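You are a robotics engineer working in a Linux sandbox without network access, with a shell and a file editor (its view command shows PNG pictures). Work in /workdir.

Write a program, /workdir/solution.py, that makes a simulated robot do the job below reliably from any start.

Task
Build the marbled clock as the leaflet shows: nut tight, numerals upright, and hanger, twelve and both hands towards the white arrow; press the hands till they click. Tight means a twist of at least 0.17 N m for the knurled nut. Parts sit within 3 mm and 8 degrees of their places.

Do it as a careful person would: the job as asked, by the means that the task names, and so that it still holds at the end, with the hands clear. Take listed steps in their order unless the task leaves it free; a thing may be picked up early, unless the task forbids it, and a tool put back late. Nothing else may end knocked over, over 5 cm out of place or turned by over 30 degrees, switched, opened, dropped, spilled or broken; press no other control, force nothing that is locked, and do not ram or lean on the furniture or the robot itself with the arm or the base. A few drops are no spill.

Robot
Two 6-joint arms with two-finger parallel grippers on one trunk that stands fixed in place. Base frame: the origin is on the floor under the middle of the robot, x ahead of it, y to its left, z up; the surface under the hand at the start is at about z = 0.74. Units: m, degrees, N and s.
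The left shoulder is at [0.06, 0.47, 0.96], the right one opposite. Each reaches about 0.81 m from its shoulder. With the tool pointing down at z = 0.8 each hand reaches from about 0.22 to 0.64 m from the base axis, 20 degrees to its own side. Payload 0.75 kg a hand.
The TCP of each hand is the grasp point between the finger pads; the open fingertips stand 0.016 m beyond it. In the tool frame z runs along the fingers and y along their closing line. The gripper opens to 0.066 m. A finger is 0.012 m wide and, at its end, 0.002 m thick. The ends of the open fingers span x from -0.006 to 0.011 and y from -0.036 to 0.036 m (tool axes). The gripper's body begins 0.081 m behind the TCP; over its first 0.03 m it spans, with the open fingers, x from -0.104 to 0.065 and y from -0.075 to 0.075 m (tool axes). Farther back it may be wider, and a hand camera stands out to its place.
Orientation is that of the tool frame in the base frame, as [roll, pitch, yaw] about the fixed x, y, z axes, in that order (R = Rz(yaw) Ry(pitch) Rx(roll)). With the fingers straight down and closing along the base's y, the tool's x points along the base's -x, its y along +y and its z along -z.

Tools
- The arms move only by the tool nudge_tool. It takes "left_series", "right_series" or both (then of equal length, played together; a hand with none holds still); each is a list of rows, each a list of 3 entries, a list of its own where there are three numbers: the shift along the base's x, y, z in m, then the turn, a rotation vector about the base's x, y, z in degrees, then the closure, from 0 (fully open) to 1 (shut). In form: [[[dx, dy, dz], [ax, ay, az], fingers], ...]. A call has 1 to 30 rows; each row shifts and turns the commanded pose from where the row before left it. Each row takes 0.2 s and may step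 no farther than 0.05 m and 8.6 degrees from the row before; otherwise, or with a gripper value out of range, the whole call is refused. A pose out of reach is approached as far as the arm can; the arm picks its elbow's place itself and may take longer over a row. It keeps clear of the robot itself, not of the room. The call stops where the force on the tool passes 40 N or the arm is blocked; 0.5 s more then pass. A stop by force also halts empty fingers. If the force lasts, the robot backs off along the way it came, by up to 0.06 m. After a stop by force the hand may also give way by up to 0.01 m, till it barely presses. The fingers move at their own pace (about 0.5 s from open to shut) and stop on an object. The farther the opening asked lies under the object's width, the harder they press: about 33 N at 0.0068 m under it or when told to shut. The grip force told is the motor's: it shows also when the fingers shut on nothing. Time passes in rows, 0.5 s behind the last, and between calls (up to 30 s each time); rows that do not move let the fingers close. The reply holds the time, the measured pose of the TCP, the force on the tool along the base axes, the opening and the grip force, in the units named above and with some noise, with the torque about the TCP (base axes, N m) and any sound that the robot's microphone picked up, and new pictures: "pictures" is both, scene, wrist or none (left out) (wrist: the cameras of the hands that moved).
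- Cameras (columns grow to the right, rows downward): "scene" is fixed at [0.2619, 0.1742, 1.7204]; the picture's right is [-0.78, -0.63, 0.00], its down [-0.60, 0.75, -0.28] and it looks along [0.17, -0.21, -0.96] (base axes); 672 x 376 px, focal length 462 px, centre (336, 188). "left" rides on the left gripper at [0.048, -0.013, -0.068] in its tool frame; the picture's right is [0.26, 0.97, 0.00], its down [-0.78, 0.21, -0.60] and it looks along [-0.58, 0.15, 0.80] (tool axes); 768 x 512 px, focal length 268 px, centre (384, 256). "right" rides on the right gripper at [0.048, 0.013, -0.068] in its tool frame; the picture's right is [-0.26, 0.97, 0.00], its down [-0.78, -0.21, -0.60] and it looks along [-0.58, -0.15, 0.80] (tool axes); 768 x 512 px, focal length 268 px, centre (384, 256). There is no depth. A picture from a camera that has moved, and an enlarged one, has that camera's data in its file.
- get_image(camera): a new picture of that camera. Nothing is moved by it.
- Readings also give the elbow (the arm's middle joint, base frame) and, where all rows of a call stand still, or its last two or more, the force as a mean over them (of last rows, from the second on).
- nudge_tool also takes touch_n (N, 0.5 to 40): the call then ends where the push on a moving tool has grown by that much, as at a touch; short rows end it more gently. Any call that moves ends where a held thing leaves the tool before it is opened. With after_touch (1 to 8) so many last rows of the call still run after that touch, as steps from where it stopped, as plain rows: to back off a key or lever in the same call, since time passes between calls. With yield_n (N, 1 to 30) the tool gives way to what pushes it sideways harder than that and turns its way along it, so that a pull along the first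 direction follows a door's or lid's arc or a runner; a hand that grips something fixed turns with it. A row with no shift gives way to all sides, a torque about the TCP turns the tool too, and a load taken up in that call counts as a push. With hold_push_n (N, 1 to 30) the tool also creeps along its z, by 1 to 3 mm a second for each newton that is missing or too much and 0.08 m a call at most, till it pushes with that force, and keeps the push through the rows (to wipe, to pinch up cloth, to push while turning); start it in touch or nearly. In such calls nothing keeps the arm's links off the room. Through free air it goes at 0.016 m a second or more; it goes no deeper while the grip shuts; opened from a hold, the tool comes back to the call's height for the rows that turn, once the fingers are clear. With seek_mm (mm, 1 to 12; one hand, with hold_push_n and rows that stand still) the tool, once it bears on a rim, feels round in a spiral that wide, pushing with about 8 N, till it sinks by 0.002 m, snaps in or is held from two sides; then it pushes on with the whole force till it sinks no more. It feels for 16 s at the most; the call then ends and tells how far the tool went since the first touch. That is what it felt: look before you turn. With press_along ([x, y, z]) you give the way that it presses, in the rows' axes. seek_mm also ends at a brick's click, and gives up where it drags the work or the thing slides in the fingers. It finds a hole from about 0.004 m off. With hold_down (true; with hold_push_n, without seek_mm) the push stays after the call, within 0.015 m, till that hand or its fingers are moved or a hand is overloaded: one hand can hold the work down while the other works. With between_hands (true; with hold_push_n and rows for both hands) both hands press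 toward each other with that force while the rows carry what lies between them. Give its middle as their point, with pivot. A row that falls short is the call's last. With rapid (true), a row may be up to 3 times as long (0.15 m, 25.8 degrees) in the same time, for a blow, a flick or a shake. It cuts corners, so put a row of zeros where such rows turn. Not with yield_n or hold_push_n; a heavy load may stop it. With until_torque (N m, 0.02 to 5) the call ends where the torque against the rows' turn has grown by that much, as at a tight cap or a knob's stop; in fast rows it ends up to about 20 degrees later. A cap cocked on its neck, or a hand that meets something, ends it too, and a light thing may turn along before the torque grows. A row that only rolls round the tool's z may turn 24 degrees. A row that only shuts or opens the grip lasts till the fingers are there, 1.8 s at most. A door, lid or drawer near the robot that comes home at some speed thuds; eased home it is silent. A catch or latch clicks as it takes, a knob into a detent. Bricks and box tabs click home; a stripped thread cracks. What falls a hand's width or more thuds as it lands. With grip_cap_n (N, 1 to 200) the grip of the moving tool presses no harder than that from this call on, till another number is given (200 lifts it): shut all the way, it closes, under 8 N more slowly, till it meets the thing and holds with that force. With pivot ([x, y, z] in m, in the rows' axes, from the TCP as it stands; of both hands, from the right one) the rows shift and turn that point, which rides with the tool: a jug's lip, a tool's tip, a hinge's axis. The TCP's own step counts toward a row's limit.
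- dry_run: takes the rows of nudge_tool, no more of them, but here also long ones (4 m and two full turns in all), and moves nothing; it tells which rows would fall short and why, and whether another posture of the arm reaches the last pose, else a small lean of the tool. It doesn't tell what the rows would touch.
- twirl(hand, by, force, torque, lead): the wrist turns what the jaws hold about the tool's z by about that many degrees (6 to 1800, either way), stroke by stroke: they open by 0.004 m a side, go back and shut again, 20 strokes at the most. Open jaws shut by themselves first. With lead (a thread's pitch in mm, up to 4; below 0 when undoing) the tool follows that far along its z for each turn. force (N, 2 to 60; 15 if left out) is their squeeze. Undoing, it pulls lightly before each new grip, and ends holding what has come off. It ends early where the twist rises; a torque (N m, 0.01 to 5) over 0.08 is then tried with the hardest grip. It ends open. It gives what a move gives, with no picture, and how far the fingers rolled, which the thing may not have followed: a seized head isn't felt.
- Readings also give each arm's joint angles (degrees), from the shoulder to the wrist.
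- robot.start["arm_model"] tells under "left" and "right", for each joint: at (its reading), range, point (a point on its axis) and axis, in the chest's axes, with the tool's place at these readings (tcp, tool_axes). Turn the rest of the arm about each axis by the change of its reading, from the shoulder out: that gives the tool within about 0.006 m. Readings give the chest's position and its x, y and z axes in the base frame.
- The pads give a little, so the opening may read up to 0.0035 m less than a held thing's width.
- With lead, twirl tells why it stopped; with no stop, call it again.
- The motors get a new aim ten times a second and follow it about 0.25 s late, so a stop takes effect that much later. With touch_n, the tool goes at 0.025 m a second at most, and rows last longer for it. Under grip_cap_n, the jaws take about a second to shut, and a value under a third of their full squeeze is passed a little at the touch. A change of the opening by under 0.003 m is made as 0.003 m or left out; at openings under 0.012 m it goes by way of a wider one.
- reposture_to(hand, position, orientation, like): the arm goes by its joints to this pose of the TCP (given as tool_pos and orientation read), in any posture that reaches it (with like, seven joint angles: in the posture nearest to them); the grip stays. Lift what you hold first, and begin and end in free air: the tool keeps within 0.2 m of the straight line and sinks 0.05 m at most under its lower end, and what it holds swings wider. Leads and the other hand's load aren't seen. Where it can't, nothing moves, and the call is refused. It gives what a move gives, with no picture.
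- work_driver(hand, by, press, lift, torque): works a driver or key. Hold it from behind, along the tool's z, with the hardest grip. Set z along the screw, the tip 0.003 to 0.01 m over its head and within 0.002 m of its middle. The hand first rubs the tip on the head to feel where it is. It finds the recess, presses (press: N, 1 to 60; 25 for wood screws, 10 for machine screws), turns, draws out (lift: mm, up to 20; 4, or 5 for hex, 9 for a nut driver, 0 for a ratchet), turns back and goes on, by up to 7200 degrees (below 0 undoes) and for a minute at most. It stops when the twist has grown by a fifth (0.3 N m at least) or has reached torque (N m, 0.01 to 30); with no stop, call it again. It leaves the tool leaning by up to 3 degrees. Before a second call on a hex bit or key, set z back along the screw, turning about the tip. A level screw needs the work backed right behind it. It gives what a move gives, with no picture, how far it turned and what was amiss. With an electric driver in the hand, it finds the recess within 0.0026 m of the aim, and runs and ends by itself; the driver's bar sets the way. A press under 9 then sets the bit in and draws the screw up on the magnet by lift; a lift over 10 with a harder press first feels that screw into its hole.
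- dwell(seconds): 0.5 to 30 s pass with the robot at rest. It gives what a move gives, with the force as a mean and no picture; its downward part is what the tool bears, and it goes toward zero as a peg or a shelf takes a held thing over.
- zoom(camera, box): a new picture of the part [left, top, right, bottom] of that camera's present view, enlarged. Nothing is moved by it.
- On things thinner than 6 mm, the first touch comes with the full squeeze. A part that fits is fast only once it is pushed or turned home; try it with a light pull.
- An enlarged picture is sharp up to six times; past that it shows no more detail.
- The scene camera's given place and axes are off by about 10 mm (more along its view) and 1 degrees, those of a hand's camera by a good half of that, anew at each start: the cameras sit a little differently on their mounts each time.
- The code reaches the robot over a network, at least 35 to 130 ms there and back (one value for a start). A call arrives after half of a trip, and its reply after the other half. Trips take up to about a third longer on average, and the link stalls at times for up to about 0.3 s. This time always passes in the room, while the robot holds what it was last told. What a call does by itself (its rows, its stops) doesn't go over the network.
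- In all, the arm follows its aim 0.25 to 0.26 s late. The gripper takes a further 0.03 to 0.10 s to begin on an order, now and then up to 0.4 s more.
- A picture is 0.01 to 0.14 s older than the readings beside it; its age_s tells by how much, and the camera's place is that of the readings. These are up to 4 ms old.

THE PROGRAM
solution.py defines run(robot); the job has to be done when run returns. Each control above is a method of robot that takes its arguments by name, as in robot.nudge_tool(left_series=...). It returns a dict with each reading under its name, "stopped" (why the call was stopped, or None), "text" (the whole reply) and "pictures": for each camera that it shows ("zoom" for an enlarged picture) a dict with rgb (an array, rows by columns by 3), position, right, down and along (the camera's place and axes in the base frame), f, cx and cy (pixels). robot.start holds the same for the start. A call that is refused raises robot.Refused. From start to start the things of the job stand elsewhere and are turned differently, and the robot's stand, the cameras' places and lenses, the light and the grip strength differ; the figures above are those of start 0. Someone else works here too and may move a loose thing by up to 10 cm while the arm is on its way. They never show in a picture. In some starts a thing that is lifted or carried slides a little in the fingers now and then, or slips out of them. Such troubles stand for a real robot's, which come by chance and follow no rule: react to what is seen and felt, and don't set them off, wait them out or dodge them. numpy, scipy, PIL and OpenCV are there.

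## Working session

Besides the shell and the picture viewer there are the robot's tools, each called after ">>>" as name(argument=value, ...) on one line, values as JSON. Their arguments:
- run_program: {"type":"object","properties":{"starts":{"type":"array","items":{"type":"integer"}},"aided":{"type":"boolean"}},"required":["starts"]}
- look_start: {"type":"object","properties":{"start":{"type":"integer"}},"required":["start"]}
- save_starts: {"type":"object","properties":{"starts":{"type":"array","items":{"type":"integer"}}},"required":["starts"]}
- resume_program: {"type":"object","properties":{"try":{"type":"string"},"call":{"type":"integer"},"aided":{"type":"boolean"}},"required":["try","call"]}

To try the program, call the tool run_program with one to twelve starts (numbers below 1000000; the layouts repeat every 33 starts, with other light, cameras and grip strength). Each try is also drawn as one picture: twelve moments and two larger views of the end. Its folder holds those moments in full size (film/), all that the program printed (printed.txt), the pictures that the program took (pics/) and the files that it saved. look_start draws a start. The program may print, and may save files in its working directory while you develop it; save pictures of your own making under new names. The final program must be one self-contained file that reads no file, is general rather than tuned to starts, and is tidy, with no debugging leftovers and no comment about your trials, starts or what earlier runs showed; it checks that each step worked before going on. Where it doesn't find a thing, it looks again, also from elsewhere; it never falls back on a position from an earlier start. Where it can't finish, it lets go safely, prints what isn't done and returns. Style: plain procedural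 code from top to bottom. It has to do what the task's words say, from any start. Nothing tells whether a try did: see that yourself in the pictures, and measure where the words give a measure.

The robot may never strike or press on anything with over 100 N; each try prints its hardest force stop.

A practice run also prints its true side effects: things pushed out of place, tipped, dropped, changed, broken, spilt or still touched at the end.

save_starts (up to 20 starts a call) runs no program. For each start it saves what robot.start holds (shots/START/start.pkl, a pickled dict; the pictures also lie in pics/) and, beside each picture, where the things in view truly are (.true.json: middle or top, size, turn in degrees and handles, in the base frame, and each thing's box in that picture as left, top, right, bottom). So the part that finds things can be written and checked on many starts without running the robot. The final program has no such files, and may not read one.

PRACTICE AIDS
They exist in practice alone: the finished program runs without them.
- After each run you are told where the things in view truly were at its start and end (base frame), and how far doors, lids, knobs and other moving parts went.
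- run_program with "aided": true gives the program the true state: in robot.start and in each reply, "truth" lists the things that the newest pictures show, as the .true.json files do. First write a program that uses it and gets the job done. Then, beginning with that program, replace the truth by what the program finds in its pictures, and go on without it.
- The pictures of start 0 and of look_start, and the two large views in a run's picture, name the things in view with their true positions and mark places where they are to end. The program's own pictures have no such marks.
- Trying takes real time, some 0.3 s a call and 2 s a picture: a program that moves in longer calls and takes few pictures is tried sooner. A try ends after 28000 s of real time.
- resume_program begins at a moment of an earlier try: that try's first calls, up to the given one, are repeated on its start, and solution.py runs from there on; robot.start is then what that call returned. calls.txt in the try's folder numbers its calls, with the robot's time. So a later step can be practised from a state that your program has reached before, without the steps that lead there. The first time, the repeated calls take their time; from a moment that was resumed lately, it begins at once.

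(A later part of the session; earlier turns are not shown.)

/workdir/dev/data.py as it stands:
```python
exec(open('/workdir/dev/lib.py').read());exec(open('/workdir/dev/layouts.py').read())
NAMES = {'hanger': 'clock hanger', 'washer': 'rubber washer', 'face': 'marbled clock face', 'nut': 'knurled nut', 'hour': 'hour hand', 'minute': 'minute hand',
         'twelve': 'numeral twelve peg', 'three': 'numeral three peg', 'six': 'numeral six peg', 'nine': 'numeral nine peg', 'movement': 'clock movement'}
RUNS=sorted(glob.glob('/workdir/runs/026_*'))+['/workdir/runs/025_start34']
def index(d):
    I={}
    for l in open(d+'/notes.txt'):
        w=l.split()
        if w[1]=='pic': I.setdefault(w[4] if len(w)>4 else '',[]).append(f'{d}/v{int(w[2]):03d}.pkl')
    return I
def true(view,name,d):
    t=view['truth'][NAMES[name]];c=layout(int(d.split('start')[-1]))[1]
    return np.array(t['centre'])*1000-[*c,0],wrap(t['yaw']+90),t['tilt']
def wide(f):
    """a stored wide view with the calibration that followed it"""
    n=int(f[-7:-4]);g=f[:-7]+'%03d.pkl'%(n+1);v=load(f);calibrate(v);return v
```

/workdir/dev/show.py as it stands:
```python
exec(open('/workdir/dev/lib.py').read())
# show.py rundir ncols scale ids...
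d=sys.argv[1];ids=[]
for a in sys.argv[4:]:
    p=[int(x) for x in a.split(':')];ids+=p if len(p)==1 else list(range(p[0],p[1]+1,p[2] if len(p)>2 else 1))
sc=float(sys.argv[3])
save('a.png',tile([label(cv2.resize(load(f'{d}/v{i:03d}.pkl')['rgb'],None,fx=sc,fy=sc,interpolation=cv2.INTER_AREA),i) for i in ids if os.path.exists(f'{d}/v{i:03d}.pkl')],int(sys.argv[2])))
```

```bash
cd /workdir && cat src/p6_face.py src/p7_find.py src/p8_plan.py
```

```text
# ---------------------------------------------------------------- seeing the face

FACE_DETAIL = np.vstack([SOCKET_RIMS, round_rim(SOCKET_HALF, 0, 16, hole=True)])


def marbled(view):
    """Where a view is blue, with the white veins filled in."""
    size = int(3 * view['f'] / (view['camera'][2, 3] - FACE_TOP)) + 1
    return ~grown(~grown(blueness(blur(view['rgb'], 0.8)) > 0.5, size), size)


def covered(view):
    """Where a view shows the shaft or a small part whose place is known."""
    poses = {name: T for name, T in WORLD.items() if name != 'face'}
    if view['held'] not in (None, 'face'):
        poses[view['held']] = tool(view['hand']) @ ARM[view['hand']]['grip']
    mask = np.zeros(view['hidden'].shape, np.uint8)
    for body in [body for name, T in poses.items() for body in bodies_at(name, T)] + [drum(4.5, 769, SHAFT_TOP)]:
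        if body[:, 2].max() > FACE_TOP or not STATE['face_on']:
            paint(mask, project(view, body))
    return grown(mask, 4)


def fit_face(view, expected, spread, any_turn=False):
    """Finds the pose of the face's upper side near where it is expected; None if it isn't there."""
    view, guess = dict(view, hidden=view['hidden'] | covered(view)), expected
    prior = np.diag(1 / np.asarray(spread, float) ** 2)
    scale = view['f'] / (view['camera'][2, 3] - guess[2, 3])
    steps = np.arange(-110, 111, 4.0)
    X = vector(steps[:, None], steps, 0)
    disc = (norm(X) < FACE_RADIUS).astype(np.float32)
    v = match_regions(marbled(view), view['hidden'] == 0, lambda v: project(view, apply(guess @ twist(v), X)),
                      lambda sigma, v: blur(disc, sigma / scale / 4), np.zeros(6), prior, (12, 6, 3))
    light = np.clip((view['rgb'][..., 2] - 40) / 60, 0, 1)
    for reach in (8, 5, 3, 2):
        if reach == 5:
            turns = turn(2, np.arange(-45, 45, 0.5) if any_turn else np.arange(-8, 8.1, 0.5))
            pixels = project(view, apply(guess @ twist(v) @ turns, ring(SOCKET_RADIUS, 0, 4)))
            shade = blur(np.maximum(light, view['hidden']), 2 * scale)
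            best = turns[(sample(shade, pixels, 1).sum(1) + 0.3 * abs(turns[:, 1, 0])).argmin()]
            guess, v = guess @ best, untwist(inverse(best) @ twist(v) @ best)
        T = guess @ twist(v)
        found = [rim_edges(view, moved_rims(rims, T), view['camera'], reach, image)
                 for rims, image in ((FACE_RIM, None), (FACE_DETAIL, light))[:1 + (reach < 8)]]
        points, edges, normals = (np.vstack(both) for both in zip(*found))
        points = apply(inverse(T), points)

        def misfit(v):
            return ((project(view, apply(guess @ twist(v), points)) - edges) * normals).sum(1)

        v, _ = solve_pose(misfit, v, prior, reach / 5)
    T, radii = guess @ twist(v), norm(points)[abs(misfit(v)) < 0.8]
    sockets_seen = (abs(radii - SOCKET_RADIUS) < 8).sum() >= 6
    note('face', untwist(T), (radii > 75).sum(), (abs(radii - SOCKET_RADIUS) < 8).sum(), len(points))  #DEV
    if ((radii > 75) | (radii < 10)).sum() < 18 or any_turn and not sockets_seen:
        return None
    return T if sockets_seen else T @ turn(2, bearing((inverse(T) @ expected)[:3, 0]))


# ---------------------------------------------------------------- finding the parts on the table

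TINTS = {'yellow': -88, 'orange': -73, 'brass': -84}
TWINS = {'three': 'nine', 'nine': 'three'}
SURVEYS = (([(x, y) for y in (-160, 130) for x in (-110, 110)[::1 if y < 0 else -1]], 940, 0),
           ([(x, y) for x in (-130, 20, 170) for y in (-250, -90, 70, 230)], 880, 60),
           ([(x, y) for x in (150, 0, -150) for y in (200, 0, -200)], 900, -70))


def tint_doubt(name, colours):
    """How far the hue of some pixels is from that of a part which has others of like colour."""
    if PARTS[name]['colour'] not in TINTS:
        return 0.0
    return abs(bearing(np.median(vector(*chroma(colours)), axis=0)) - TINTS[PARTS[name]['colour']]) / 15


def spots_in(view, name):
    """Places where a view of the table has a patch of a part's colour, each with a doubt that it is that part."""
    part = PARTS[name]
    if name == 'face':
        mask = marbled(view)
    else:
        mask = (colour_mask(view, name) > 0.7) & ~covered(view)
    depth = cv2.distanceTransform(mask.astype(np.uint8), cv2.DIST_L2, 3)
    labels, _ = ndimage.label(~grown(~grown(mask, 2), 2) if part['kind'] == 'pointer' else depth > 1.2)
    spots = []
    for k, box in enumerate(ndimage.find_objects(labels)):
        rows, columns = np.nonzero(labels[box] == k + 1)
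        rows, columns = rows + box[0].start, columns + box[1].start
        if depth[rows, columns].max() < 3:
            continue
        x, y, _ = on_level(view, [columns.mean(), rows.mean()], BOARD)
        on_face = STATE['face_on'] and np.hypot(x, y) < FACE_RADIUS + 10
        level = 786 if name == 'face' or on_face else 757 if abs(x) < 165 and abs(y) < 305 else 747
        points = on_level(view, np.c_[columns, rows], level)
        middle = points[depth[rows, columns].argmax()] if part['kind'] == 'pointer' else points.mean(0)
        size = sorted(cv2.minAreaRect(np.float32(points[:, :2]))[1], reverse=True)
        doubt = abs(np.log((np.array(size) + 1) / (np.ptp(np.vstack(part['bodies']), axis=0)[:2] + 1))) @ [3, 1.5]
        doubt += tint_doubt(name, view['rgb'][rows, columns]) + (abs(middle[:2]).max() < 45 or on_face)
        doubt += max(-185 - middle[0], middle[0] - 235, abs(middle[1]) - 305, 0) / 10
        spots.append((doubt, middle))
    return spots


def place_leaflet(views):
    """Finds the line on which the leaflet's slanting front stands, and where along it the leaflet is."""
    edges = [np.minimum(norm(vector(*np.gradient(blur(view['rgb'].mean(-1), 1)))), 5) - 2.5 for view in views]

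    def evidence(feet, ys):
        pixels = [project(view, apply(feet, vector(0, ys, 0))) for view in views]
        seen = [sample(view['hidden'], p, 1) == 0 for view, p in zip(views, pixels)]
        return sum(sample(np.float32(image), p) * s for image, p, s in zip(edges, pixels, seen)) / (sum(seen) + 0.1)

    feet = (shift(np.arange(175, 250, 1.0), 0, TABLE)[:, None] @ turn(2, np.arange(-10, 10.1, 0.5))).reshape(-1, 4, 4)
    scores = evidence(feet, np.arange(-110, 111, 3)).mean(1)
    foot = feet[scores.argmax()]
    along = evidence(foot @ shift(np.arange(-5, 4), 0, 0), np.arange(-370, 371)).max(0)
    middle = np.convolve(along, np.ones(421), 'valid').argmax() - 160
    note('leaflet', untwist(foot @ shift(-3, middle, 0)), scores.max(), 0)  #DEV
    if scores.max() > 1.2:
        STATE['leaflet'] = foot @ shift(-3, middle, 0), 222


def views_of(point, height, sideways=(0,), heading=None, radius=None):
    """Goes and looks at a point of the table; with a radius, the views are enlarged to so much about it."""
    hand, poses = viewpoints(point, height, sideways, heading=heading)
    views = []
    for T in poses:
        use(hand)
        ARM[hand]['asked'] = WIDEST
        travel(hand, T)
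        view = look(hand)
        views.append(view if radius is None else zoom_on(hand, point + ring(radius, 0)))
    return views


def inspect_face(around):
    """Looks at the face from near by and enters its pose."""
    for heading in (None, 90, -90):
        for view in views_of(around, 900, heading=heading):
            spots = [middle for doubt, middle in spots_in(view, 'face') if doubt < 2 and norm(middle - around) < 70]
            guess = shift(*(spots[0] if spots else around))
            for spread in ([15, 15, 15, 8, 8, 3], [3, 3, 3, 3, 3, 2]):
                guess = None if guess is None else fit_face(view, guess, spread, any_turn=True)
            if guess is not None:
                WORLD['face'] = guess @ turn(2, -90 * round(bearing(guess[:3, 0]) / 90))
                return


def inspect(name, around):
    """Looks closely at a place from two sides and enters the part there, or a missing one of like colour."""
    WORLD.pop(name, None)
    if name == 'face':
        return inspect_face(around)
    DEV['tag'] = 'inspect_' + name  #DEV
    views = views_of(around, 850, (-50, 50), radius={'plate': 45, 'pointer': 55}.get(PARTS[name]['kind'], 28))
    if len(views) < 2:
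        return
    alike = [other for other in PARTS if PARTS[other]['colour'] in TINTS and other not in WORLD]
    fits = []
    for other in alike if name in alike else [name]:
        T, score = search_part(other, views, around)
        colours = sample(views[0]['rgb'], project(views[0], apply(T, PARTS[other]['skin']))[None])[0]
        fits.append((score > 0, score - 0.1 * tint_doubt(other, colours), other, T))
    there, score, name, T = max(fits, key=lambda fit: fit[:2])
    if not there or any(norm(T[:3, 3] - known[:3, 3]) < 4 for other, known in WORLD.items() if other != 'face'):
        return
    if name in PEGS:
        T, match = read_numeral(name, views, T)
        if name in TWINS and read_numeral(TWINS[name], views, T)[1] > max(match + 0.1, 0.8):
            if TWINS[name] in WORLD:
                WORLD[name] = WORLD[TWINS[name]]
            name, T = TWINS[name], read_numeral(TWINS[name], views, T)[0]
    WORLD[name] = T


def find(names, near=None):
    """Looks for parts about a place, then all over the table, then again from other sides."""
    for places, height, heading in (() if near is None else (([near], 920, None),)) + SURVEYS:
        DEV['tag'] = 'survey'  #DEV
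        views = [view for place in places
                 for view in views_of(place, height, (0,) if len(places) > 1 else (-45, 45), heading)]
        if not WORLD:
            place_leaflet(views)
        for name in names:
            tried = []
            while name not in WORLD and len(tried) < 4:
                spots = [spot for view in views for spot in spots_in(view, name)
                         if spot[0] < (2.5 if len(places) == 1 else 4) and all(norm(spot[1] - p) > 20 for p in tried)]
                if not spots:
                    break
                tried.append(min(spots, key=lambda spot: spot[0])[1])
                note('try', name, tried[-1], min(spot[0] for spot in spots))  #DEV
                inspect(name, tried[-1])
        if all(name in WORLD for name in names):
            return True
    return False


def forget_moved(names):
    """Looks over the table and forgets those parts whose colour no longer shows where they were."""
    DEV['tag'] = 'moved'  #DEV
    views = [view for place in SURVEYS[0][0] for view in views_of(place, SURVEYS[0][1], heading=0)]
    for name in set(names) & set(WORLD):
        skin = apply(WORLD[name], PARTS[name]['skin'])
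        cover = [sample(np.float32(colour_mask(view, name) > 0.7), project(view, skin)[None]).mean() for view in views]
        note('cover', name, np.array(cover))  #DEV
        if max(cover) < 0.5:
            del WORLD[name]


# ---------------------------------------------------------------- planning how to take and put a part

REGRASP = 6.0   # the cost of setting a part down and taking it anew
NO_WAY = 60.0   # the cost where no way onward is known
TOPPLING = turn(1, 70)
SEAT_HEIGHT = {'hanger': 770.0, 'washer': 772.5, 'face': FACE_TOP, 'nut': 792.0, 'hour': 797.5, 'minute': 808.5}
NUT_SEATED = 786.5
BELOW_FACE = FACE_TOP - FACE_THICKNESS - 3
CREEP = 1.5   # how far the last turn of the nut takes the face and the hanger with it
LET_GO_ABOVE = {'hanger': 3.5, 'washer': 5.5}   # the fingertips reach below these thin parts


def widths(name):
    """How wide a part is where the fingers take it, and how far they open for that."""
    return (13.8, 19.2) if name == 'face' else (2 * PARTS[name]['radius'], 2 * PARTS[name]['radius'] + 11)


def grasps(name):
    """The ways of taking a part, as poses of the tool in the part's frame, and their costs."""
    part = PARTS[name]
    if name == 'face':   # by the web between a socket and the rim, with a corner of one fingertip in the socket
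        socket, side, lean = (a.ravel() for a in np.meshgrid(np.arange(0, 360, 90), (90, -90), (-35, 25, 35, 45)))
        web = turn(2, socket) @ shift(73.1, 0, -3.7) @ turn(1, 4) @ turn(2, side)
        return web @ pinch((0.5, 0, 0), 0, lean) @ shift(5 * np.sign(lean), 0, 0), 2.0 * (abs(lean) != 35)
    headings, leans = np.arange(0, 360, 10.0), np.arange(-175, 180, 10.0)
    if part['kind'] == 'pointer':   # two more leans keep the gripper off the board all through turning a hand over
        headings, leans = np.arange(0, 360, 22.5), np.r_[leans, -139, 128]
    heading, lean = (a.ravel() for a in np.meshgrid(headings, leans))
    askew, rise = abs(np.sin(np.radians(heading))), 5 * np.sin(np.radians(lean))
    lowest, cost = np.full(len(lean), min(1.2 - part['half'], -2.5)), np.zeros(len(lean))
    if part['kind'] == 'plate':
        cost[askew > 0.1] = np.inf
    if part['kind'] == 'pointer':   # its hub has eight flats; along the blade, the fingers must stay over that
        lowest[askew > 0.55] = 3.7 - part['half']
        cost = np.where((askew > 0.2) & (abs(lean) > 60), np.inf, 5.0 * (askew > 0.55) + 4.0 * (heading % 45 == 0))
    point = vector(rise + 0.5 * part['core'][0] * np.cos(np.radians(heading)), 0,
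                   (lowest + abs(rise)) * np.where(abs(lean) < 90, 1, -1))
    possible = np.isfinite(cost)
    return (turn(2, heading) @ pinch(point, 0, lean))[possible], cost[possible]


def crooked_grasps(name, room):
    """Level pinches round a part as it happens to lie, good only for fetching it to where there is room.

    The pads must cover the part nearly to where it is widest between them, or they would squeeze it out.
    """
    part, P = PARTS[name], WORLD[name]
    choices = np.meshgrid(np.arange(0, 360, 5.0), np.arange(-55, 56, 10.0), np.arange(-1.5, 8, 1.5), (0, 3.5, 7))
    heading, lean, up, short = (a.ravel() for a in choices)
    rise = 5 * np.sin(np.radians(lean))
    point = vector(rise - short * np.sign(lean), 0, abs(rise) - 3.3 + up)
    G = inverse(P) @ shift(*apply(P, part['core'] / 2)) @ turn(2, heading) @ pinch(point, 0, lean)
    along = abs(G[:, 0, 1]) * (part['kind'] in ('plate', 'pointer'))
    across = np.sin(2 * np.radians(slope(G[:, :3, 1]))) ** 2
    possible = np.isfinite(pair_costs(name, P[None], G, room)).any((0, 1)) & (along < 0.55)
    G, cost = G[possible], (8 * across + 8 * along ** 2 + abs(up) / 1.5 + short / 2)[possible]
    x, y, z = apply(inverse(G), np.vstack([part['bodies'][0] * [1, 1, share] for share in (1, 0.5, 0)])).T
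    on_pad = (z < 15) & (x > -0.5 - 0.344 * (16 - z)) & (x < 7.4 + 0.196 * (16 - z))
    uncovered = np.ptp(y, axis=0) - np.where(on_pad, y, -99).max(0) + np.where(on_pad, y, 99).min(0)
    return G[uncovered < 2.5], (cost + 3 * uncovered)[uncovered < 2.5]


def seats(name):
    """The poses that a part may have on the clock."""
    face = WORLD['face'] if STATE['face_on'] else shift(0, 0, FACE_TOP)
    if name in PEGS:
        return (face @ shift(*apply(turn(2, PEGS[name]), [SOCKET_RADIUS, 0, 4.5])))[None]
    heading = bearing(face[:3, 0]) / 2 + CREEP * (name in ('hanger', 'face'))
    seat = shift(*face[:2, 3], SEAT_HEIGHT[name]) @ turn(2, heading)
    if PARTS[name]['kind'] == 'ring':
        return (seat @ turn(2, np.arange(0, 360, 10.0))[:, None] @ turn(0, [0, 180])).reshape(-1, 4, 4)
    return seat[None]


def places(name):
    """The poses in which a part may be let go on the clock."""
    return raised(seats(name), LET_GO_ABOVE.get(name, 0))


def room_for(name, margins=(3, 7, 14)):
    """The heights of all but one part, widened by the margins for the fingers' ends, their roots and the gripper,
    and the heights that the fingers' ends meet lower down than the face."""
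    heights = height_map([name])
    aloft = [other for other, T in WORLD.items() if T[2, 3] > FACE_TOP - 5]
    return [widened(heights, radius) for radius in margins] + [widened(height_map([name] + aloft), margins[0])]


def pair_costs(name, poses, G, room, give=0.0, shut=False):
    """For both arms, every pose of a part and every grasp: how awkward that is; infinite if it can't be done."""
    up = poses[:, 2, :3]
    askew = abs(up @ G[:, :3, 1].T) * np.where(toppling(name, poses), 0.4, 1)[:, None]
    i, j = np.nonzero((up @ G[:, :3, 2].T < -0.3 + give / 40) & (askew < 0.17 + give / 20))
    T = poses[i] @ G[j]
    ends, roots = finger_points(*((0, 0) if shut else widths(name)))

    def gap(points, heights, low_down=None):
        X = apply(T, points)
        ground = height_under(heights, X)
        if low_down is not None:
            ground = np.where(X[..., 2] < BELOW_FACE, height_under(low_down, X), ground)
        return (X[..., 2] - ground).min(-1) + give

    least = -2.2 if PARTS[name]['half'] < 2 else 0.2   # thin parts are taken with the fingertips on the ground
    body = gap(GRIPPER, room[2])
    clear = (gap(ends, room[0], room[3]) > least) & (gap(roots, room[1]) > 3) & (body > 5)
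    i, j, T, body = i[clear], j[clear], T[clear], body[clear]
    lean = 90 - slope(T[:, :3, 0])
    cost = ((lean - 20) / 30) ** 2 + (askew[i, j] / 0.12) ** 2 + 2.0 * (gap(ends, room[1]) < least) + (body < 12)
    costs = np.full((2, len(poses), len(G)), np.inf)
    for k, hand in enumerate(SIDE):
        costs[k, i, j] = cost + effort(hand, T) if len(T) else 0
    return costs


def attitudes_on_the_way(name):
    """How a part may be set down: as it lies now, upright, on its side if it is a peg to be turned over,
    and on the point of its blade, from where it topples upright, if it is a hand to be turned over."""
    kind, tilt = PARTS[name]['kind'], slope(WORLD[name][:3, 2])
    turns = [frame(WORLD[name][:3, :3]) if tilt > 15 else np.eye(4)] + [np.eye(4)] * int(tilt > 15)
    if kind == 'ring':
        turns.append(turn(0, 180))
    if kind in ('ring', 'peg') and 15 < min(tilt, 180 - tilt) < 75:
        turns += list(turns[0] @ turn(2, [-40, -20, 20, 40]))
    if kind == 'peg' and tilt > 100:
        turns += list(turn(1, 90) @ turn(2, np.arange(0, 360, 20.0)))
    if kind == 'pointer' and tilt > 60:
        turns.append(TOPPLING)
    return np.array(turns)


def stages(name, turns, room):
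    """Poses for setting a part down on the board in some attitudes, clear of the clock and of all else."""
    spots = vector(np.arange(-120, 121, 30)[:, None], np.arange(-255, 256, 30), BOARD).reshape(-1, 3)
    spots = spots[(norm(spots[:, :2]) > 125) & (height_under(widened(room[2], 14), spots) <= BOARD)]
    spots = spots[::len(spots) // 12 + 1][:12 * (name != 'face')]
    corners = np.vstack(PARTS[name]['bodies'])
    turns = shift(0, 0, 6 * toppling(name, turns) - apply(turns, corners)[..., 2].min(-1)) @ turns
    poses = shift(*spots.T)[:, None, None] @ turn(2, np.arange(0, 360, 45.0))[:, None] @ turns
    X = apply(poses, np.vstack([corners[::3], PARTS[name]['skin']]))
    free = (height_under(room[2], X) <= BOARD) & (norm(X[..., :2]) > 95) & (abs(X[..., :2]) < [155, 295]).all(-1)
    return poses[free.all(-1)]


def toppling(name, poses):
    return (PARTS[name]['kind'] == 'pointer') & (norm(poses[..., 2, :3] - TOPPLING[2, :3]) < 1e-6)


def first_grasp(name, G, rest, room, doubt, give=0.0):
    """The least cost of taking a part and of the rest of its way, with the arm and the grasp for that."""
    if not len(G):
        return np.inf, None, None
    total = pair_costs(name, WORLD[name][None], G, room, give)[:, 0] + rest
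    total += doubt * STATE['random'].random(rest.shape)
    total += [[0.7 * ARM[hand]['parked']] for hand in SIDE]
    k, j = np.unravel_index(total.argmin(), total.shape)
    note('plan', name, list(SIDE)[k], 'total', total[k, j], 'lean', 90 - slope((WORLD[name] @ G[j])[:3, 0]), 'G', untwist(G[j])[:3], G[j][:3, 1])  #DEV
    return total[k, j], list(SIDE)[k], G[j]


def turn_known(name, poses):
    """Whether a part's turn can be seen in some poses; a numeral shows only on an upright peg."""
    return (name not in PEGS) | (slope(poses[..., :3, 2]) < 15)


def plan(name, aside, doubt):
    """Begins the cheapest way of a part to its seat, or else aside; the doubt varies the choice.

    Gives the arm (None if the part can't be taken), the grasp, whether that is a true one, the poses for
    setting the part down on the way, and what the rest of the way costs from each of them.
    """
    G, preference = grasps(name)
    room = room_for(name)
    turns = attitudes_on_the_way(name)
    S = stages(name, turns, room)
    direct = pair_costs(name, places(name), G, room).min(1)
    table = pair_costs(name, S, G, room)
    staged = np.full(direct.shape, np.inf)
    for _ in range(3):
        rest = np.minimum(staged[:, None], np.where(turn_known(name, S)[:, None], direct[:, None], np.inf))
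        onward = REGRASP + (table + rest + preference).min((0, 2), initial=NO_WAY)
        onward[toppling(name, S)] = onward.min(initial=NO_WAY) + 4
        staged = (table + onward[:, None]).min(1, initial=np.inf)
    rest = preference + (np.minimum(direct, staged) if turn_known(name, WORLD[name]) and not aside else staged)
    choices = [(*first_grasp(name, G, rest, room, doubt), True, S, onward)]
    if choices[0][0] > NO_WAY / 2 and name != 'face' and STATE['random'].random() > doubt / 6:
        choices.append((*first_grasp(name, G, rest + 10, room, doubt, give=4), True, S, onward))
        same = (norm(S[:, 2, :3] - turns[0, 2, :3]) < 1e-6) | toppling(name, S)
        S, onward, (G, preference) = S[same], onward[same], crooked_grasps(name, room)
        rest = (pair_costs(name, S[::3], G, room) + onward[::3, None]).min(1, initial=np.inf)
        choices.append((*first_grasp(name, G, rest + preference, room, doubt), False, S, onward))
    total, hand, *way = min(choices, key=lambda choice: choice[0] + 10 * doubt * STATE['random'].random())
    return hand if np.isfinite(total) else None, *way


def plan_drag(name, doubt):
    """The arm, its pose on top of a part and the way for dragging that clear of edges and nearer to the arm.

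    A corner of the shut fingertips hooks into the part's hole where it can, for they slide on a smooth top.
    """
    part, P, heights = PARTS[name], WORLD[name], height_map([name])
    top = np.r_[P[:2, 3], np.vstack(bodies_at(name, P)[:1 + (name in PEGS)])[:, 2].max()]
    corners = np.vstack(bodies_at(name, P))
    ways = np.vstack([ring(length, 0, 16) for length in (20, 45)])
    ground = height_under(heights, top + ways)
    on_the_way = height_under(heights, corners + ways[:, None, None] * np.linspace(0.4, 1, 4)[:, None, None])
    crowded = sum(height_under(widened(heights, radius), top + ways) > ground + 2 for radius in (12, 18, 24, 30))
    cost = 40 * (on_the_way > corners[:, 2].min() + 3).mean((1, 2)) + crowded + 4 * (ground < min(BOARD, top[2] - 17))
    cost += 3 * doubt * STATE['random'].random(len(ways))
    spots = np.vstack([[0, 0, 0], ring(0.6 * part['radius'], 0, 6)])
    choices = np.meshgrid(np.arange(0, 360, 10.0), (-45, -35, -25, 15, 25, 35), range(len(spots)))
    heading, lean, spot = (a.ravel() for a in choices)
    G = inverse(P) @ pinch(top + spots[spot], heading, lean) @ shift(5 * np.sign(lean), 0, 0)
    slipping = np.where(spot > 0, 12, 3 * (abs(lean) < 30)) if part['holes'] else 2 * (spot > 0)
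    poses = shift(*np.vstack([[0, 0, 0], ways]).T) @ P
    roomy, tight = (pair_costs(name, poses, G, room_for(name, margins), 3.0, shut=True)
                    for margins in ((3, 7, 14), (1, 2, 4)))
    costs = np.minimum(roomy, tight + 4)
    total = costs[:, :1] + costs[:, 1:] + cost[:, None] + slipping
    k, i, j = np.unravel_index(total.argmin(), total.shape)
    note('plan drag', name, list(SIDE)[k], total.min(), cost[i], ways[i], spot[j], heading[j], lean[j])  #DEV
    return list(SIDE)[k] if np.isfinite(total.min()) else None, G[j], ways[i]


def best_target(hand, name, poses, onward=0.0):
    """Of some poses for the held part, the one that suits its grip best, and the cost."""
    costs = pair_costs(name, poses, inverse(ARM[hand]['grip'])[None], room_for(name), 3.0)
    costs = costs[list(SIDE).index(hand), :, 0] + onward
    return (poses[costs.argmin()], costs.min()) if len(poses) else (None, np.inf)
```

```bash
cd /workdir && python3 dev/show.py runs/050_start239 3 0.55 176 177 179 181 185 189; grep -n "minute" runs/050_start239/notes.txt | head -40
```

```text
95: 169.0 try minute [ 159.9  -128.98  757.  ] 0.3
96: 173.4 pic 44 left inspect_minute
98: 173.4 pic 45 left inspect_minute
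99: 175.6 pic 46 left inspect_minute
101: 175.6 pic 47 left inspect_minute
102: 175.6 search minute [ 159.95 -129.88  757.5 ] tilt 0.03 outline 0.96 share 0.75 gap -0.72 0.65 1.23
198: 287.8 cover minute [0.   0.92 0.86 0.52]
562:1037.8 plan minute left total 8.96 lean 25.03 G [-2.99 -7.23 13.33] [ 0.92 -0.38  0.  ]
563:1044.1 pic 176 left pick_minute
566:1044.1 pic 177 left pick_minute
567:1044.1 again minute [-0.57 -0.   -0.01 -0.06 -0.77 -0.61] 0.95 0.98
568:1051.1 picked minute miss [-0.93 -0.94  1.96] opening 0.0 q [  42.43   64.72   41.29   -5.02   50.55 -154.96]
569:1057.8 pic 178 left inspect_minute
571:1057.8 pic 179 left inspect_minute
572:1060.0 pic 180 left inspect_minute
574:1060.0 pic 181 left inspect_minute
575:1060.0 search minute [ 188.94 -141.65  746.44] tilt 170.02 outline 0.65 share 0.75 gap 0.94 0.49 1.07
576:1060.0 plan minute right total inf lean 14.58 G [  4.45   0.   -11.77] [ 0. -1. -0.]
577:1060.0 plan minute right total inf lean 14.58 G [  4.45   0.   -11.77] [ 0. -1. -0.]
578:1060.0 plan drag minute left 13.9 3.11 [ -7.65 -18.48   0.  ] 0 150.0 -45
579:1070.3 pic 182 left pick_minute
581:1070.3 pic 183 left pick_minute
582:1070.3 again minute [-0.66 -0.02 -0.52 -0.84 -0.4  -0.3 ] 0.34 0.81
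583:1077.2 drag minute [ -7.65 -18.48   0.  ] height -1.06 [-10.5  11.5   7. ]
584:1089.4 pic 184 left inspect_minute
586:1089.4 pic 185 left inspect_minute
587:1091.8 pic 186 left inspect_minute
589:1091.8 pic 187 left inspect_minute
590:1091.8 search minute [ 194.7  -159.88  756.27] tilt 2.64 outline 0.8 share 0.56 gap -4.23 0.4 0.88
591:1091.8 plan minute right total inf lean -3.49 G [  4.45   0.   -11.77] [ 0. -1. -0.]
592:1091.8 plan minute right total 38.76 lean -52.8 G [ 0.   -7.   14.34] [-1.  0.  0.]
593:1104.7 pic 188 right pick_minute
596:1104.7 pic 189 right pick_minute
597:1104.7 again minute [ 0.43 -0.84 -0.21  0.7  -1.11  1.51] 0.45 0.67
598:1113.5 picked minute miss [-0.13  0.32  0.94] opening 0.0 q [ 46.35  64.27  55.77 -66.59  23.47  82.5 ]
599:1123.9 pic 190 right inspect_minute
602:1123.9 pic 191 right inspect_minute
603:1126.4 pic 192 right inspect_minute
605:1126.4 pic 193 right inspect_minute
606:1126.4 search minute [ 209.44 -137.75  779.69] tilt 90.0 outline 0.17 share 0.07 gap -18.53 0.11 -0.31
```

View /workdir/pics/a.png

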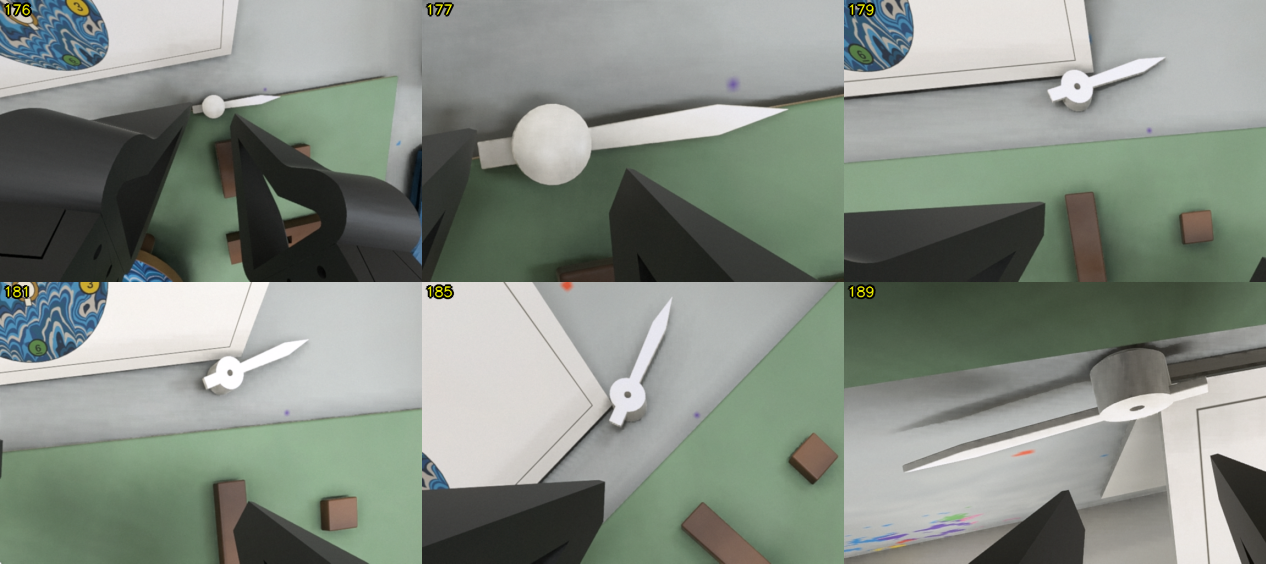

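```bash
cd /workdir && cp -r src src_ctx11 && ls dev exp && cat dev/lib.py src/dev_hooks.py exp/common.py && ls runs/050_start239 | head; ls runs/050_start239/*.pkl | wc -l
```

```text
dev:
ba.py
ba2.py
ba3.py
base0.py
brief.py
data.py
drags.py
ed.py
fing.py
fits.pkl
kin.py
landings.py
last.sh
layouts.py
leaf.pkl
lib.py
lint.py
mont.py
moved.py
n.sh
numerals.pkl
off.py
ps.pkl
show.py
strokes.sh
t9.py
t_calib.py
t_dist.py
t_face.py
t_leaf.py
t_loops.py
t_neg.py
t_num.py
t_one.py
t_plan.py
t_search.py
t_survey.py
t_trace.py
t_why.py
w.sh
yaws.py

exp:
common.py
common_old.py
e1.py
e10.py
e11.py
e12.py
e13.py
e14.py
e15.py
e16.py
e17.py
e18.py
e19.py
e2.py
e20.py
e3.py
e4.py
e5.py
e6.py
e7.py
e8.py
e9.py
full.py
odd.py
under.py
import glob, os, sys, json
exec(''.join(open(f).read() for f in sorted(glob.glob('/workdir/src/p[0-9]*.py'))+['/workdir/src/dev_hooks.py']))
VERB=[False]
def note(*a):
    if VERB[0]: print(*[round(float(x), 2) if isinstance(x, (float, np.floating)) else x for x in a])
def load(f,state=True):
    d=pickle.load(open(f,'rb'))
    if state:
        STATE.update(leaflet=(shift(185,0,TABLE),330),random=np.random.default_rng(0));STATE.update(d['STATE']);ARM.update(d['ARM']);WORLD.clear();WORLD.update(d['WORLD']);DEV['truth']=d['truth']
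    if 'view' not in d: return d
    v=d['view'];v['rgb']=cv2.imdecode(d['png'],1)[...,::-1].astype(np.float32);v['hidden']=np.zeros(v['rgb'].shape[:2],np.uint8)
    if v['hand']!='scene': hide_fingers(v,v['hand'])
    v['truth']=d['truth'];v.setdefault('held',None);return v
def save(f,im): cv2.imwrite('/workdir/pics/'+f,np.clip(im,0,255).astype(np.uint8)[...,::-1])
def tile(ims,nc,sc=1):
    h=max(i.shape[0] for i in ims);w=max(i.shape[1] for i in ims)
    W=np.zeros((h*((len(ims)+nc-1)//nc),w*nc,3),np.float32)
    for k,i in enumerate(ims): W[k//nc*h:k//nc*h+i.shape[0],k%nc*w:k%nc*w+i.shape[1]]=i if i.ndim==3 else i[...,None]
    return W if sc==1 else cv2.resize(W,None,fx=sc,fy=sc,interpolation=cv2.INTER_AREA if sc<1 else cv2.INTER_CUBIC)
def dots(im,uv,col=(255,0,255),r=1.0,k=1):
    for u,v in np.reshape(uv,(-1,2)):
        if abs(u)<3000 and abs(v)<3000: cv2.circle(im,(int(((u+.5)*k-.5)*16),int(((v+.5)*k-.5)*16)),int(r*16),col,-1,cv2.LINE_AA,4)
    return im
def label(im,t,col=(255,255,0)):
    im=np.ascontiguousarray(np.clip(im,0,255).astype(np.uint8));cv2.putText(im,str(t),(3,14),0,0.45,(0,0,0),3,cv2.LINE_AA);cv2.putText(im,str(t),(3,14),0,0.45,col,1,cv2.LINE_AA);return im
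def flat(view,T,x0,x1,y0,y1,k=8,grid=5):
    """resample the plane z=0 of frame T; x to the right, y up"""
    xs=x0+(np.arange((x1-x0)*k)+.5)/k;ys=y1-(np.arange((y1-y0)*k)+.5)/k
    X=np.stack(np.broadcast_arrays(xs[None,:],ys[:,None],0.),-1)
    im=np.ascontiguousarray(np.clip(sample(view['rgb'],project(view,apply(T,X))),0,255).astype(np.uint8))
    if grid:
        o=im.copy()
        for x in range(int(np.ceil(x0/grid))*grid,x1,grid):
            cv2.line(o,(int((x-x0)*k),0),(int((x-x0)*k),9999),(0,255,255),1)
            if x%(2*grid)==0: cv2.putText(im,str(x),(int((x-x0)*k)+1,10),0,.35,(255,255,0),1);cv2.putText(o,str(x),(int((x-x0)*k)+1,10),0,.35,(255,255,0),1)
        for y in range(int(np.ceil(y0/grid))*grid,y1,grid):
            cv2.line(o,(0,int((y1-y)*k)),(9999,int((y1-y)*k)),(0,255,255),1)
            if y%(2*grid)==0: cv2.putText(im,str(y),(0,int((y1-y)*k)-1),0,.35,(255,255,0),1);cv2.putText(o,str(y),(0,int((y1-y)*k)-1),0,.35,(255,255,0),1)
        im=cv2.addWeighted(im,.65,o,.35,0)
    return im

def draw(view,name,T,size=200,mm=None,mask=None):
    """crop about a part with its model's edges"""
    k=pixels_per_mm(view,T[:3,3]);mm=mm or (70 if PARTS[name]['kind'] in('plate','pointer') else 42)
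    c=project(view,apply(T,np.vstack(PARTS[name]['bodies']).max(0)/2+np.vstack(PARTS[name]['bodies']).min(0)/2));z=size/(mm*k)
    M=np.array([[z,0,size/2-z*c[0]],[0,z,size/2-z*c[1]]])
    src=view['rgb'] if mask is None else view['rgb']*(.4+.6*mask[...,None])
    im=np.ascontiguousarray(cv2.warpAffine(blur(src,max(.01,.4/z)),M,(size,size)).astype(np.uint8))
    cam=inverse(T)@view['camera'];P=np.vstack([outline(view,PARTS[name]['bodies'],cam,1.5*k)[0],face_rims(name,cam[:3,3])[::2,:3]])
    dots(im,project(view,P,cam)*z+M[:,2],(255,0,255),.7)
    dots(im,project(view,np.array([[6,0,PARTS[name]['half']]]),cam)*z+M[:,2],(0,0,255),2)
    return im


# ---- development hooks (not in the final program)
np.set_printoptions(precision=2, suppress=True, linewidth=200)
DEV = {'n': 0, 'trace': [], 'tag': '', 'truth': {}, 'calls': 0}


def note(*a):
    with open('notes.txt', 'a') as f:
        print('%6.1f' % STATE.get('time', 0), *[round(float(x), 2) if isinstance(x, (float, np.floating)) else x for x in a], file=f)


def trace(kind, hand, reply, *more):
    arm = ARM[hand]
    DEV['trace'].append((kind, hand, reply['time'], arm['q'].copy(), arm['command'].copy(), arm['slack'].copy(), arm['force'], reply.get(hand + '_torque'), arm['opening'], more))
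    extra = [l for l in reply['text'].split('\n') if not l.startswith(('time', 'left', 'right', 'chest', 'stops so far'))]
    if reply['stopped'] or extra:
        note('REPLY', hand, reply['stopped'], extra)


def snapshot():
    return {'STATE': {k: v for k, v in STATE.items() if k != 'robot'}, 'ARM': ARM, 'WORLD': WORLD, 'truth': DEV['truth']}


def keep(view, reply):
    DEV['n'] += 1
    view['n'], view['tag'] = DEV['n'], DEV['tag']
    for t in reply.get('truth') or []:
        DEV['truth'][t['name']] = t
    ok, jpg = cv2.imencode('.png', view['rgb'][..., ::-1].astype(np.uint8))
    d = {k: v for k, v in view.items() if k not in ('rgb', 'hidden')}
    pickle.dump({'view': d, 'png': jpg, **snapshot()}, open('v%03d.pkl' % DEV['n'], 'wb'))
    note('pic', DEV['n'], view['hand'], DEV['tag'])


def finish():
    pickle.dump({'trace': DEV['trace'], **snapshot()}, open('end.pkl', 'wb'))


class Counted:
    def __init__(self, robot):
        self.robot, self.start, self.Refused = robot, robot.start, robot.Refused

    def __getattr__(self, name):
        def call(**k):
            DEV['calls'] += 1
            return getattr(self.robot, name)(**k)
        return call


def checkpoint(name):
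    pickle.dump({'calls': DEV['calls'], 'n': DEV['n'], **snapshot()}, open('cp_%s.pkl' % name, 'wb'))
    note('CHECKPOINT', name, 'call', DEV['calls'])


def restore(robot, path):
    d = pickle.load(open(path, 'rb'))
    STATE.update(d['STATE'], robot=Counted(robot)); ARM.update(d['ARM']); WORLD.update(d['WORLD'])
    DEV.update(calls=d['calls'], truth=d['truth'])


def watch(phase):
    hand = [h for h in SIDE if not ARM[h]['parked']][0]
    reply = STATE['robot'].get_image(camera=hand)
    t = {t['name']: t for t in reply.get('truth') or []}
    DEV.setdefault('watched', []).append((phase, DEV.get('variant', 0), STATE['time'], t, tool(hand), ARM[hand]['opening']))
    pickle.dump(DEV['watched'], open('watched.pkl', 'wb'))


NAMES = {'hanger': 'clock hanger', 'washer': 'rubber washer', 'face': 'marbled clock face', 'nut': 'knurled nut', 'hour': 'hour hand', 'minute': 'minute hand',
         'twelve': 'numeral twelve peg', 'three': 'numeral three peg', 'six': 'numeral six peg', 'nine': 'numeral nine peg', 'movement': 'clock movement'}
BACK = {'hanger': 14, 'hour': 12, 'minute': 21}


def start_number():
    import os
    return int(os.getcwd().split('start')[-1].split('_')[0])


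def truth(name):
    """reference point (hole/hub, mid height), yaw, tilt in the board frame"""
    ns = {}
    exec(open('/workdir/dev/layouts.py').read(), ns)
    c = ns['layout'](start_number())[1]
    t = DEV['truth'][NAMES[name]]
    yaw = wrap(t['yaw'] + 90)
    p = np.array(t['centre']) * 1000 - [*c, 0] - BACK.get(name, 0) * turn(2, yaw)[:3, 0]
    return p, yaw, t['tilt']


def centre(name):
    ns = {}
    exec(open('/workdir/dev/layouts.py').read(), ns)
    return np.array(DEV['truth'][NAMES[name]]['centre']) * 1000 - [*ns['layout'](start_number())[1], 0]




def get_ready(name):
    while True:
        if name not in WORLD:
            find([name])
        hand, G, true, S, onward = plan(name, False, 0.3)
        if pick(hand, name, G):
            break
    measure_held(hand)
    seat, direct = best_target(hand, name, places(name))
    entry = ENTRY[name]
    ahead = (seat @ inverse(ARM[hand]['grip']))[:2, 0]
    carry(hand, shift(*ahead * -27 * (name in PEGS), entry + 10) @ seat)
    view = look(hand)
    offset = follow_face(view) if STATE['face_on'] else 0.0
    measure_held(hand)
    seat, cost = best_target(hand, name, places(name), abs(places(name) - seat)[:, :3, :3].max((1, 2)) * 10)
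    return hand, raised(seat, offset), entry


def done_step(name, ok):
    note('STEP', name, ok, *[(n, *truth(n)) for n in ('movement', 'hanger', 'face', name) if NAMES.get(n) in DEV['truth']])
    if ok:
        checkpoint(name)
calls.txt
cp_face.pkl
cp_found.pkl
cp_hanger.pkl
cp_hour.pkl
cp_nine.pkl
cp_nut.pkl
cp_six.pkl
cp_three.pkl
cp_twelve.pkl
327
```

```bash
cd /workdir && grep -n "hour" runs/050_start286/notes.txt | cut -c1-200 | head -70
```

```text
103: 195.7 try hour [172.93  13.52 747.  ] 0.15
104: 198.8 pic 48 right inspect_hour
106: 198.8 pic 49 right inspect_hour
107: 201.0 pic 50 right inspect_hour
109: 201.0 pic 51 right inspect_hour
110: 201.0 search hour [171.58  14.89 748.51] tilt 89.99 outline 0.8 share 0.89 gap 0.33 0.89 1.29
195: 326.2 cover hour [0.   0.82 0.96 0.  ]
625:1366.8 plan hour right total inf lean 7.27 G [  4.45   0.   -13.27] [ 0. -1. -0.]
626:1366.8 plan hour right total inf lean 7.27 G [  4.45   0.   -13.27] [ 0. -1. -0.]
627:1366.8 plan drag hour left 4.72 4.0 [20.  0.  0.] 0 310.0 35
628:1385.2 pic 200 left pick_hour
630:1385.2 pic 201 left pick_hour
631:1385.2 again hour [ 0.34  0.41 -0.68  0.03  0.   -0.  ] 0.73 0.92
632:1391.1 drag hour [20.  0.  0.] height 1.18 [-7.4  5.6  6.6]
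633:1397.6 pic 202 left inspect_hour
635:1397.6 pic 203 left inspect_hour
636:1400.0 pic 204 left inspect_hour
638:1400.0 pic 205 left inspect_hour
639:1400.0 search hour [180.19  15.   744.01] tilt 0.0 outline 0.53 share 0.53 gap 1.2 0.56 0.81
640:1400.0 plan hour left total 10.11 lean 25.0 G [ 2.99  7.23 14.83] [-0.92  0.38  0.  ]
641:1420.2 pic 206 left pick_hour
644:1420.2 pic 207 left pick_hour
645:1420.2 again hour [-0.3   0.32  0.53  1.49  0.11 -0.35] 0.51 0.74
646:1426.0 picked hour miss [-2.42  1.1   1.94] opening 14.8 q [  41.99   63.84   45.81  -14.51   47.2  -151.74]
647:1428.9 pic 208 left held_hour
648:1428.9 held hour [ 1.39  3.64  2.06  7.04 -2.59  5.05] outline 0.56 share 0.65 match 1.0 opening 14.8
649:1428.9 targets hour direct 2.18 staged 8.24 True
650:1445.7 pic 209 left over_hour
653:1445.7 pic 210 left held_hour
654:1445.7 held hour [ 0.04  0.07 -0.05  0.81 -0.31  0.62] outline 0.55 share 0.59 match 1.0 opening 14.8
664:1454.8 pic 211 left held_hour
665:1454.8 held hour [ 0.02  0.02 -0.05  0.01  0.12  3.69] outline 0.55 share 0.64 match 1.0 opening 14.8
677:1466.4 pic 212 left held_hour
680:1471.4 pic 213 left over_hour
683:1471.4 pic 214 left held_hour
684:1471.4 held hour [-0.3  -0.34  2.53 -0.65  0.36  0.86] outline 0.47 share 0.64 match 1.0 opening 14.8
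694:1481.3 pic 215 left held_hour
695:1481.3 held hour [ 0.07 -0.02  0.13  0.18 -0.03 -0.45] outline 0.52 share 0.59 match 1.0 opening 14.8
706:1491.3 pic 216 left held_hour
709:1496.0 pic 217 left over_hour
712:1496.0 pic 218 left held_hour
713:1496.0 held hour [-0.03 -0.02  0.12  0.04  0.01 -2.14] outline 0.52 share 0.68 match 1.0 opening 14.8
725:1508.4 pic 219 left held_hour
726:1508.4 held hour [ 0.    0.02 -0.14 -0.13  0.01  1.61] outline 0.5 share 0.64 match 1.0 opening 14.8
737:1518.2 pic 220 left held_hour
740:1534.9 pic 221 left held_hour
743:1534.9 pic 222 left held_hour
744:1534.9 held hour [-0.17 -0.22  2.41  1.36 -0.68  0.73] outline 0.5 share 0.6 match 1.0 opening 14.8
745:1545.3 pic 223 left inspect_hour
747:1545.3 pic 224 left inspect_hour
748:1547.7 pic 225 left inspect_hour
750:1547.7 pic 226 left inspect_hour
751:1547.7 search hour [-87.48 163.82 756.01] tilt 180.0 outline 0.88 share 0.65 gap 1.31 0.72 1.12
752:1547.7 plan hour left total 34.79 lean 15.0 G [  6.23   0.   -13.04] [ 0. -1. -0.]
753:1552.5 pic 227 left pick_hour
756:1552.5 pic 228 left pick_hour
757:1552.5 again hour [ 0.28  0.33 -0.79  1.2  -0.13  0.29] 0.98 0.83
758:1560.3 picked hour miss [-0.29 -0.52  0.48] opening 16.0 q [ 56.66  26.04 118.03 -28.85  39.12 -61.51]
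759:1563.2 pic 229 left held_hour
760:1563.2 held hour [ 0.29 -0.13  0.21 -0.29  0.05 -0.28] outline 0.93 share 0.84 match 1.0 opening 16.0
761:1563.2 targets hour direct inf staged 30.45 True
762:1573.8 pic 230 left held_hour
765:1573.8 pic 231 left held_hour
766:1573.8 held hour [-0.02  0.04 -0.08 -0.07 -0.13 -0.05] outline 0.94 share 0.82 match 1.0 opening 16.0
767:1584.7 pic 232 left inspect_hour
769:1584.7 pic 233 left inspect_hour
770:1586.7 pic 234 left inspect_hour
772:1586.7 pic 235 left inspect_hour
773:1586.7 search hour [-120.3   -74.77  756.01] tilt 180.0 outline 0.84 share 0.62 gap 0.75 0.74 1.1
774:1586.7 plan hour right total 25.3 lean -52.0 G [ -6.51   0.   -13.75] [-0. -1. -0.]
```

```bash
cd /workdir && cat dev/t_search.py dev/t_one.py; python3 dev/show.py runs/050_start286 3 0.55 203 205 207 208 210 224
```

```text
exec(open('/workdir/dev/data.py').read())
names=sys.argv[1].split(',') if len(sys.argv)>1 else ['hanger','washer','nut','twelve','three','six','nine','hour','minute']
ims=[];R=[];OUT={};E=[];NU=[]
def note(*a): R.append(a)
for d in RUNS[:-1]:
    I=index(d)
    for n in names:
        V=[load(f) for f in I['zoom_'+n]];STATE['leaflet']=pickle.load(open('/tmp/leaf.pkl','rb'))[d];p,yaw,tilt=true(V[1],n,d);t=time.time()
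        T,sc=search_part(n,V,p+np.r_[np.random.uniform(-6,6,2),0]);a=R[-1];OUT[d,n]=T
        b=np.vstack(bodies_at(n,T));c=(b.max(0)+b.min(0))/2
        b=np.vstack(PARTS[n]['bodies']);c=apply(T,(b.max(0)+b.min(0))/2)
        e=c-p;E.append(e)
        bad=sc==0 or abs(a[4]-tilt)>6 and n!='nut' or abs(e).max()>2
        if n in PEGS:
            t=time.time();r={m:read_numeral(m,V,T) for m in PEGS};T=r[n][0];OUT[d,n]=T
            NU.append((r[n][1],max(r[m][1] for m in PEGS if m!=n),wrap(bearing(T[:3,0])-yaw),tilt,time.time()-t))
        if bad or a[6]<.6 or a[8]<.5 or '-v' in sys.argv:
            print(d[-2:],n,'err',e,'tilt %.0f/%.0f outl %.2f share %.2f gap %.1f rest %.2f sc %.2f'%(a[4],tilt,a[6],a[8],a[10],a[11],a[12]),'BAD' if bad else '')
            ims+=[label(draw(v,n,T,170,mask=colour_mask(v,n)),d[-2:]) for v in V]
pickle.dump(OUT,open('/tmp/fits.pkl','wb'))
print(np.mean(E,0),np.std(E,0));NU=np.array(NU)
if len(NU):
    up=NU[:,3]<10;print(NU[up].min(0),NU[up].max(0),NU[up].mean(0),NU[up].std(0));print(NU[~up])
if ims: save('a.png',tile(ims[:64],8))
exec(open('/workdir/dev/lib.py').read())
# t_one.py run name id1 id2 x y z
VERB[0]=True
vs=[load('/workdir/runs/%s/v%03d.pkl'%(sys.argv[1],int(i))) for i in sys.argv[3:5]]
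WORLD.pop(sys.argv[2],None)
T,s=search_part(sys.argv[2],vs,np.array([float(v) for v in sys.argv[5:8]]))
print(untwist(T))
save('a.png',tile([draw(v,sys.argv[2],T,400) for v in vs],2))
```

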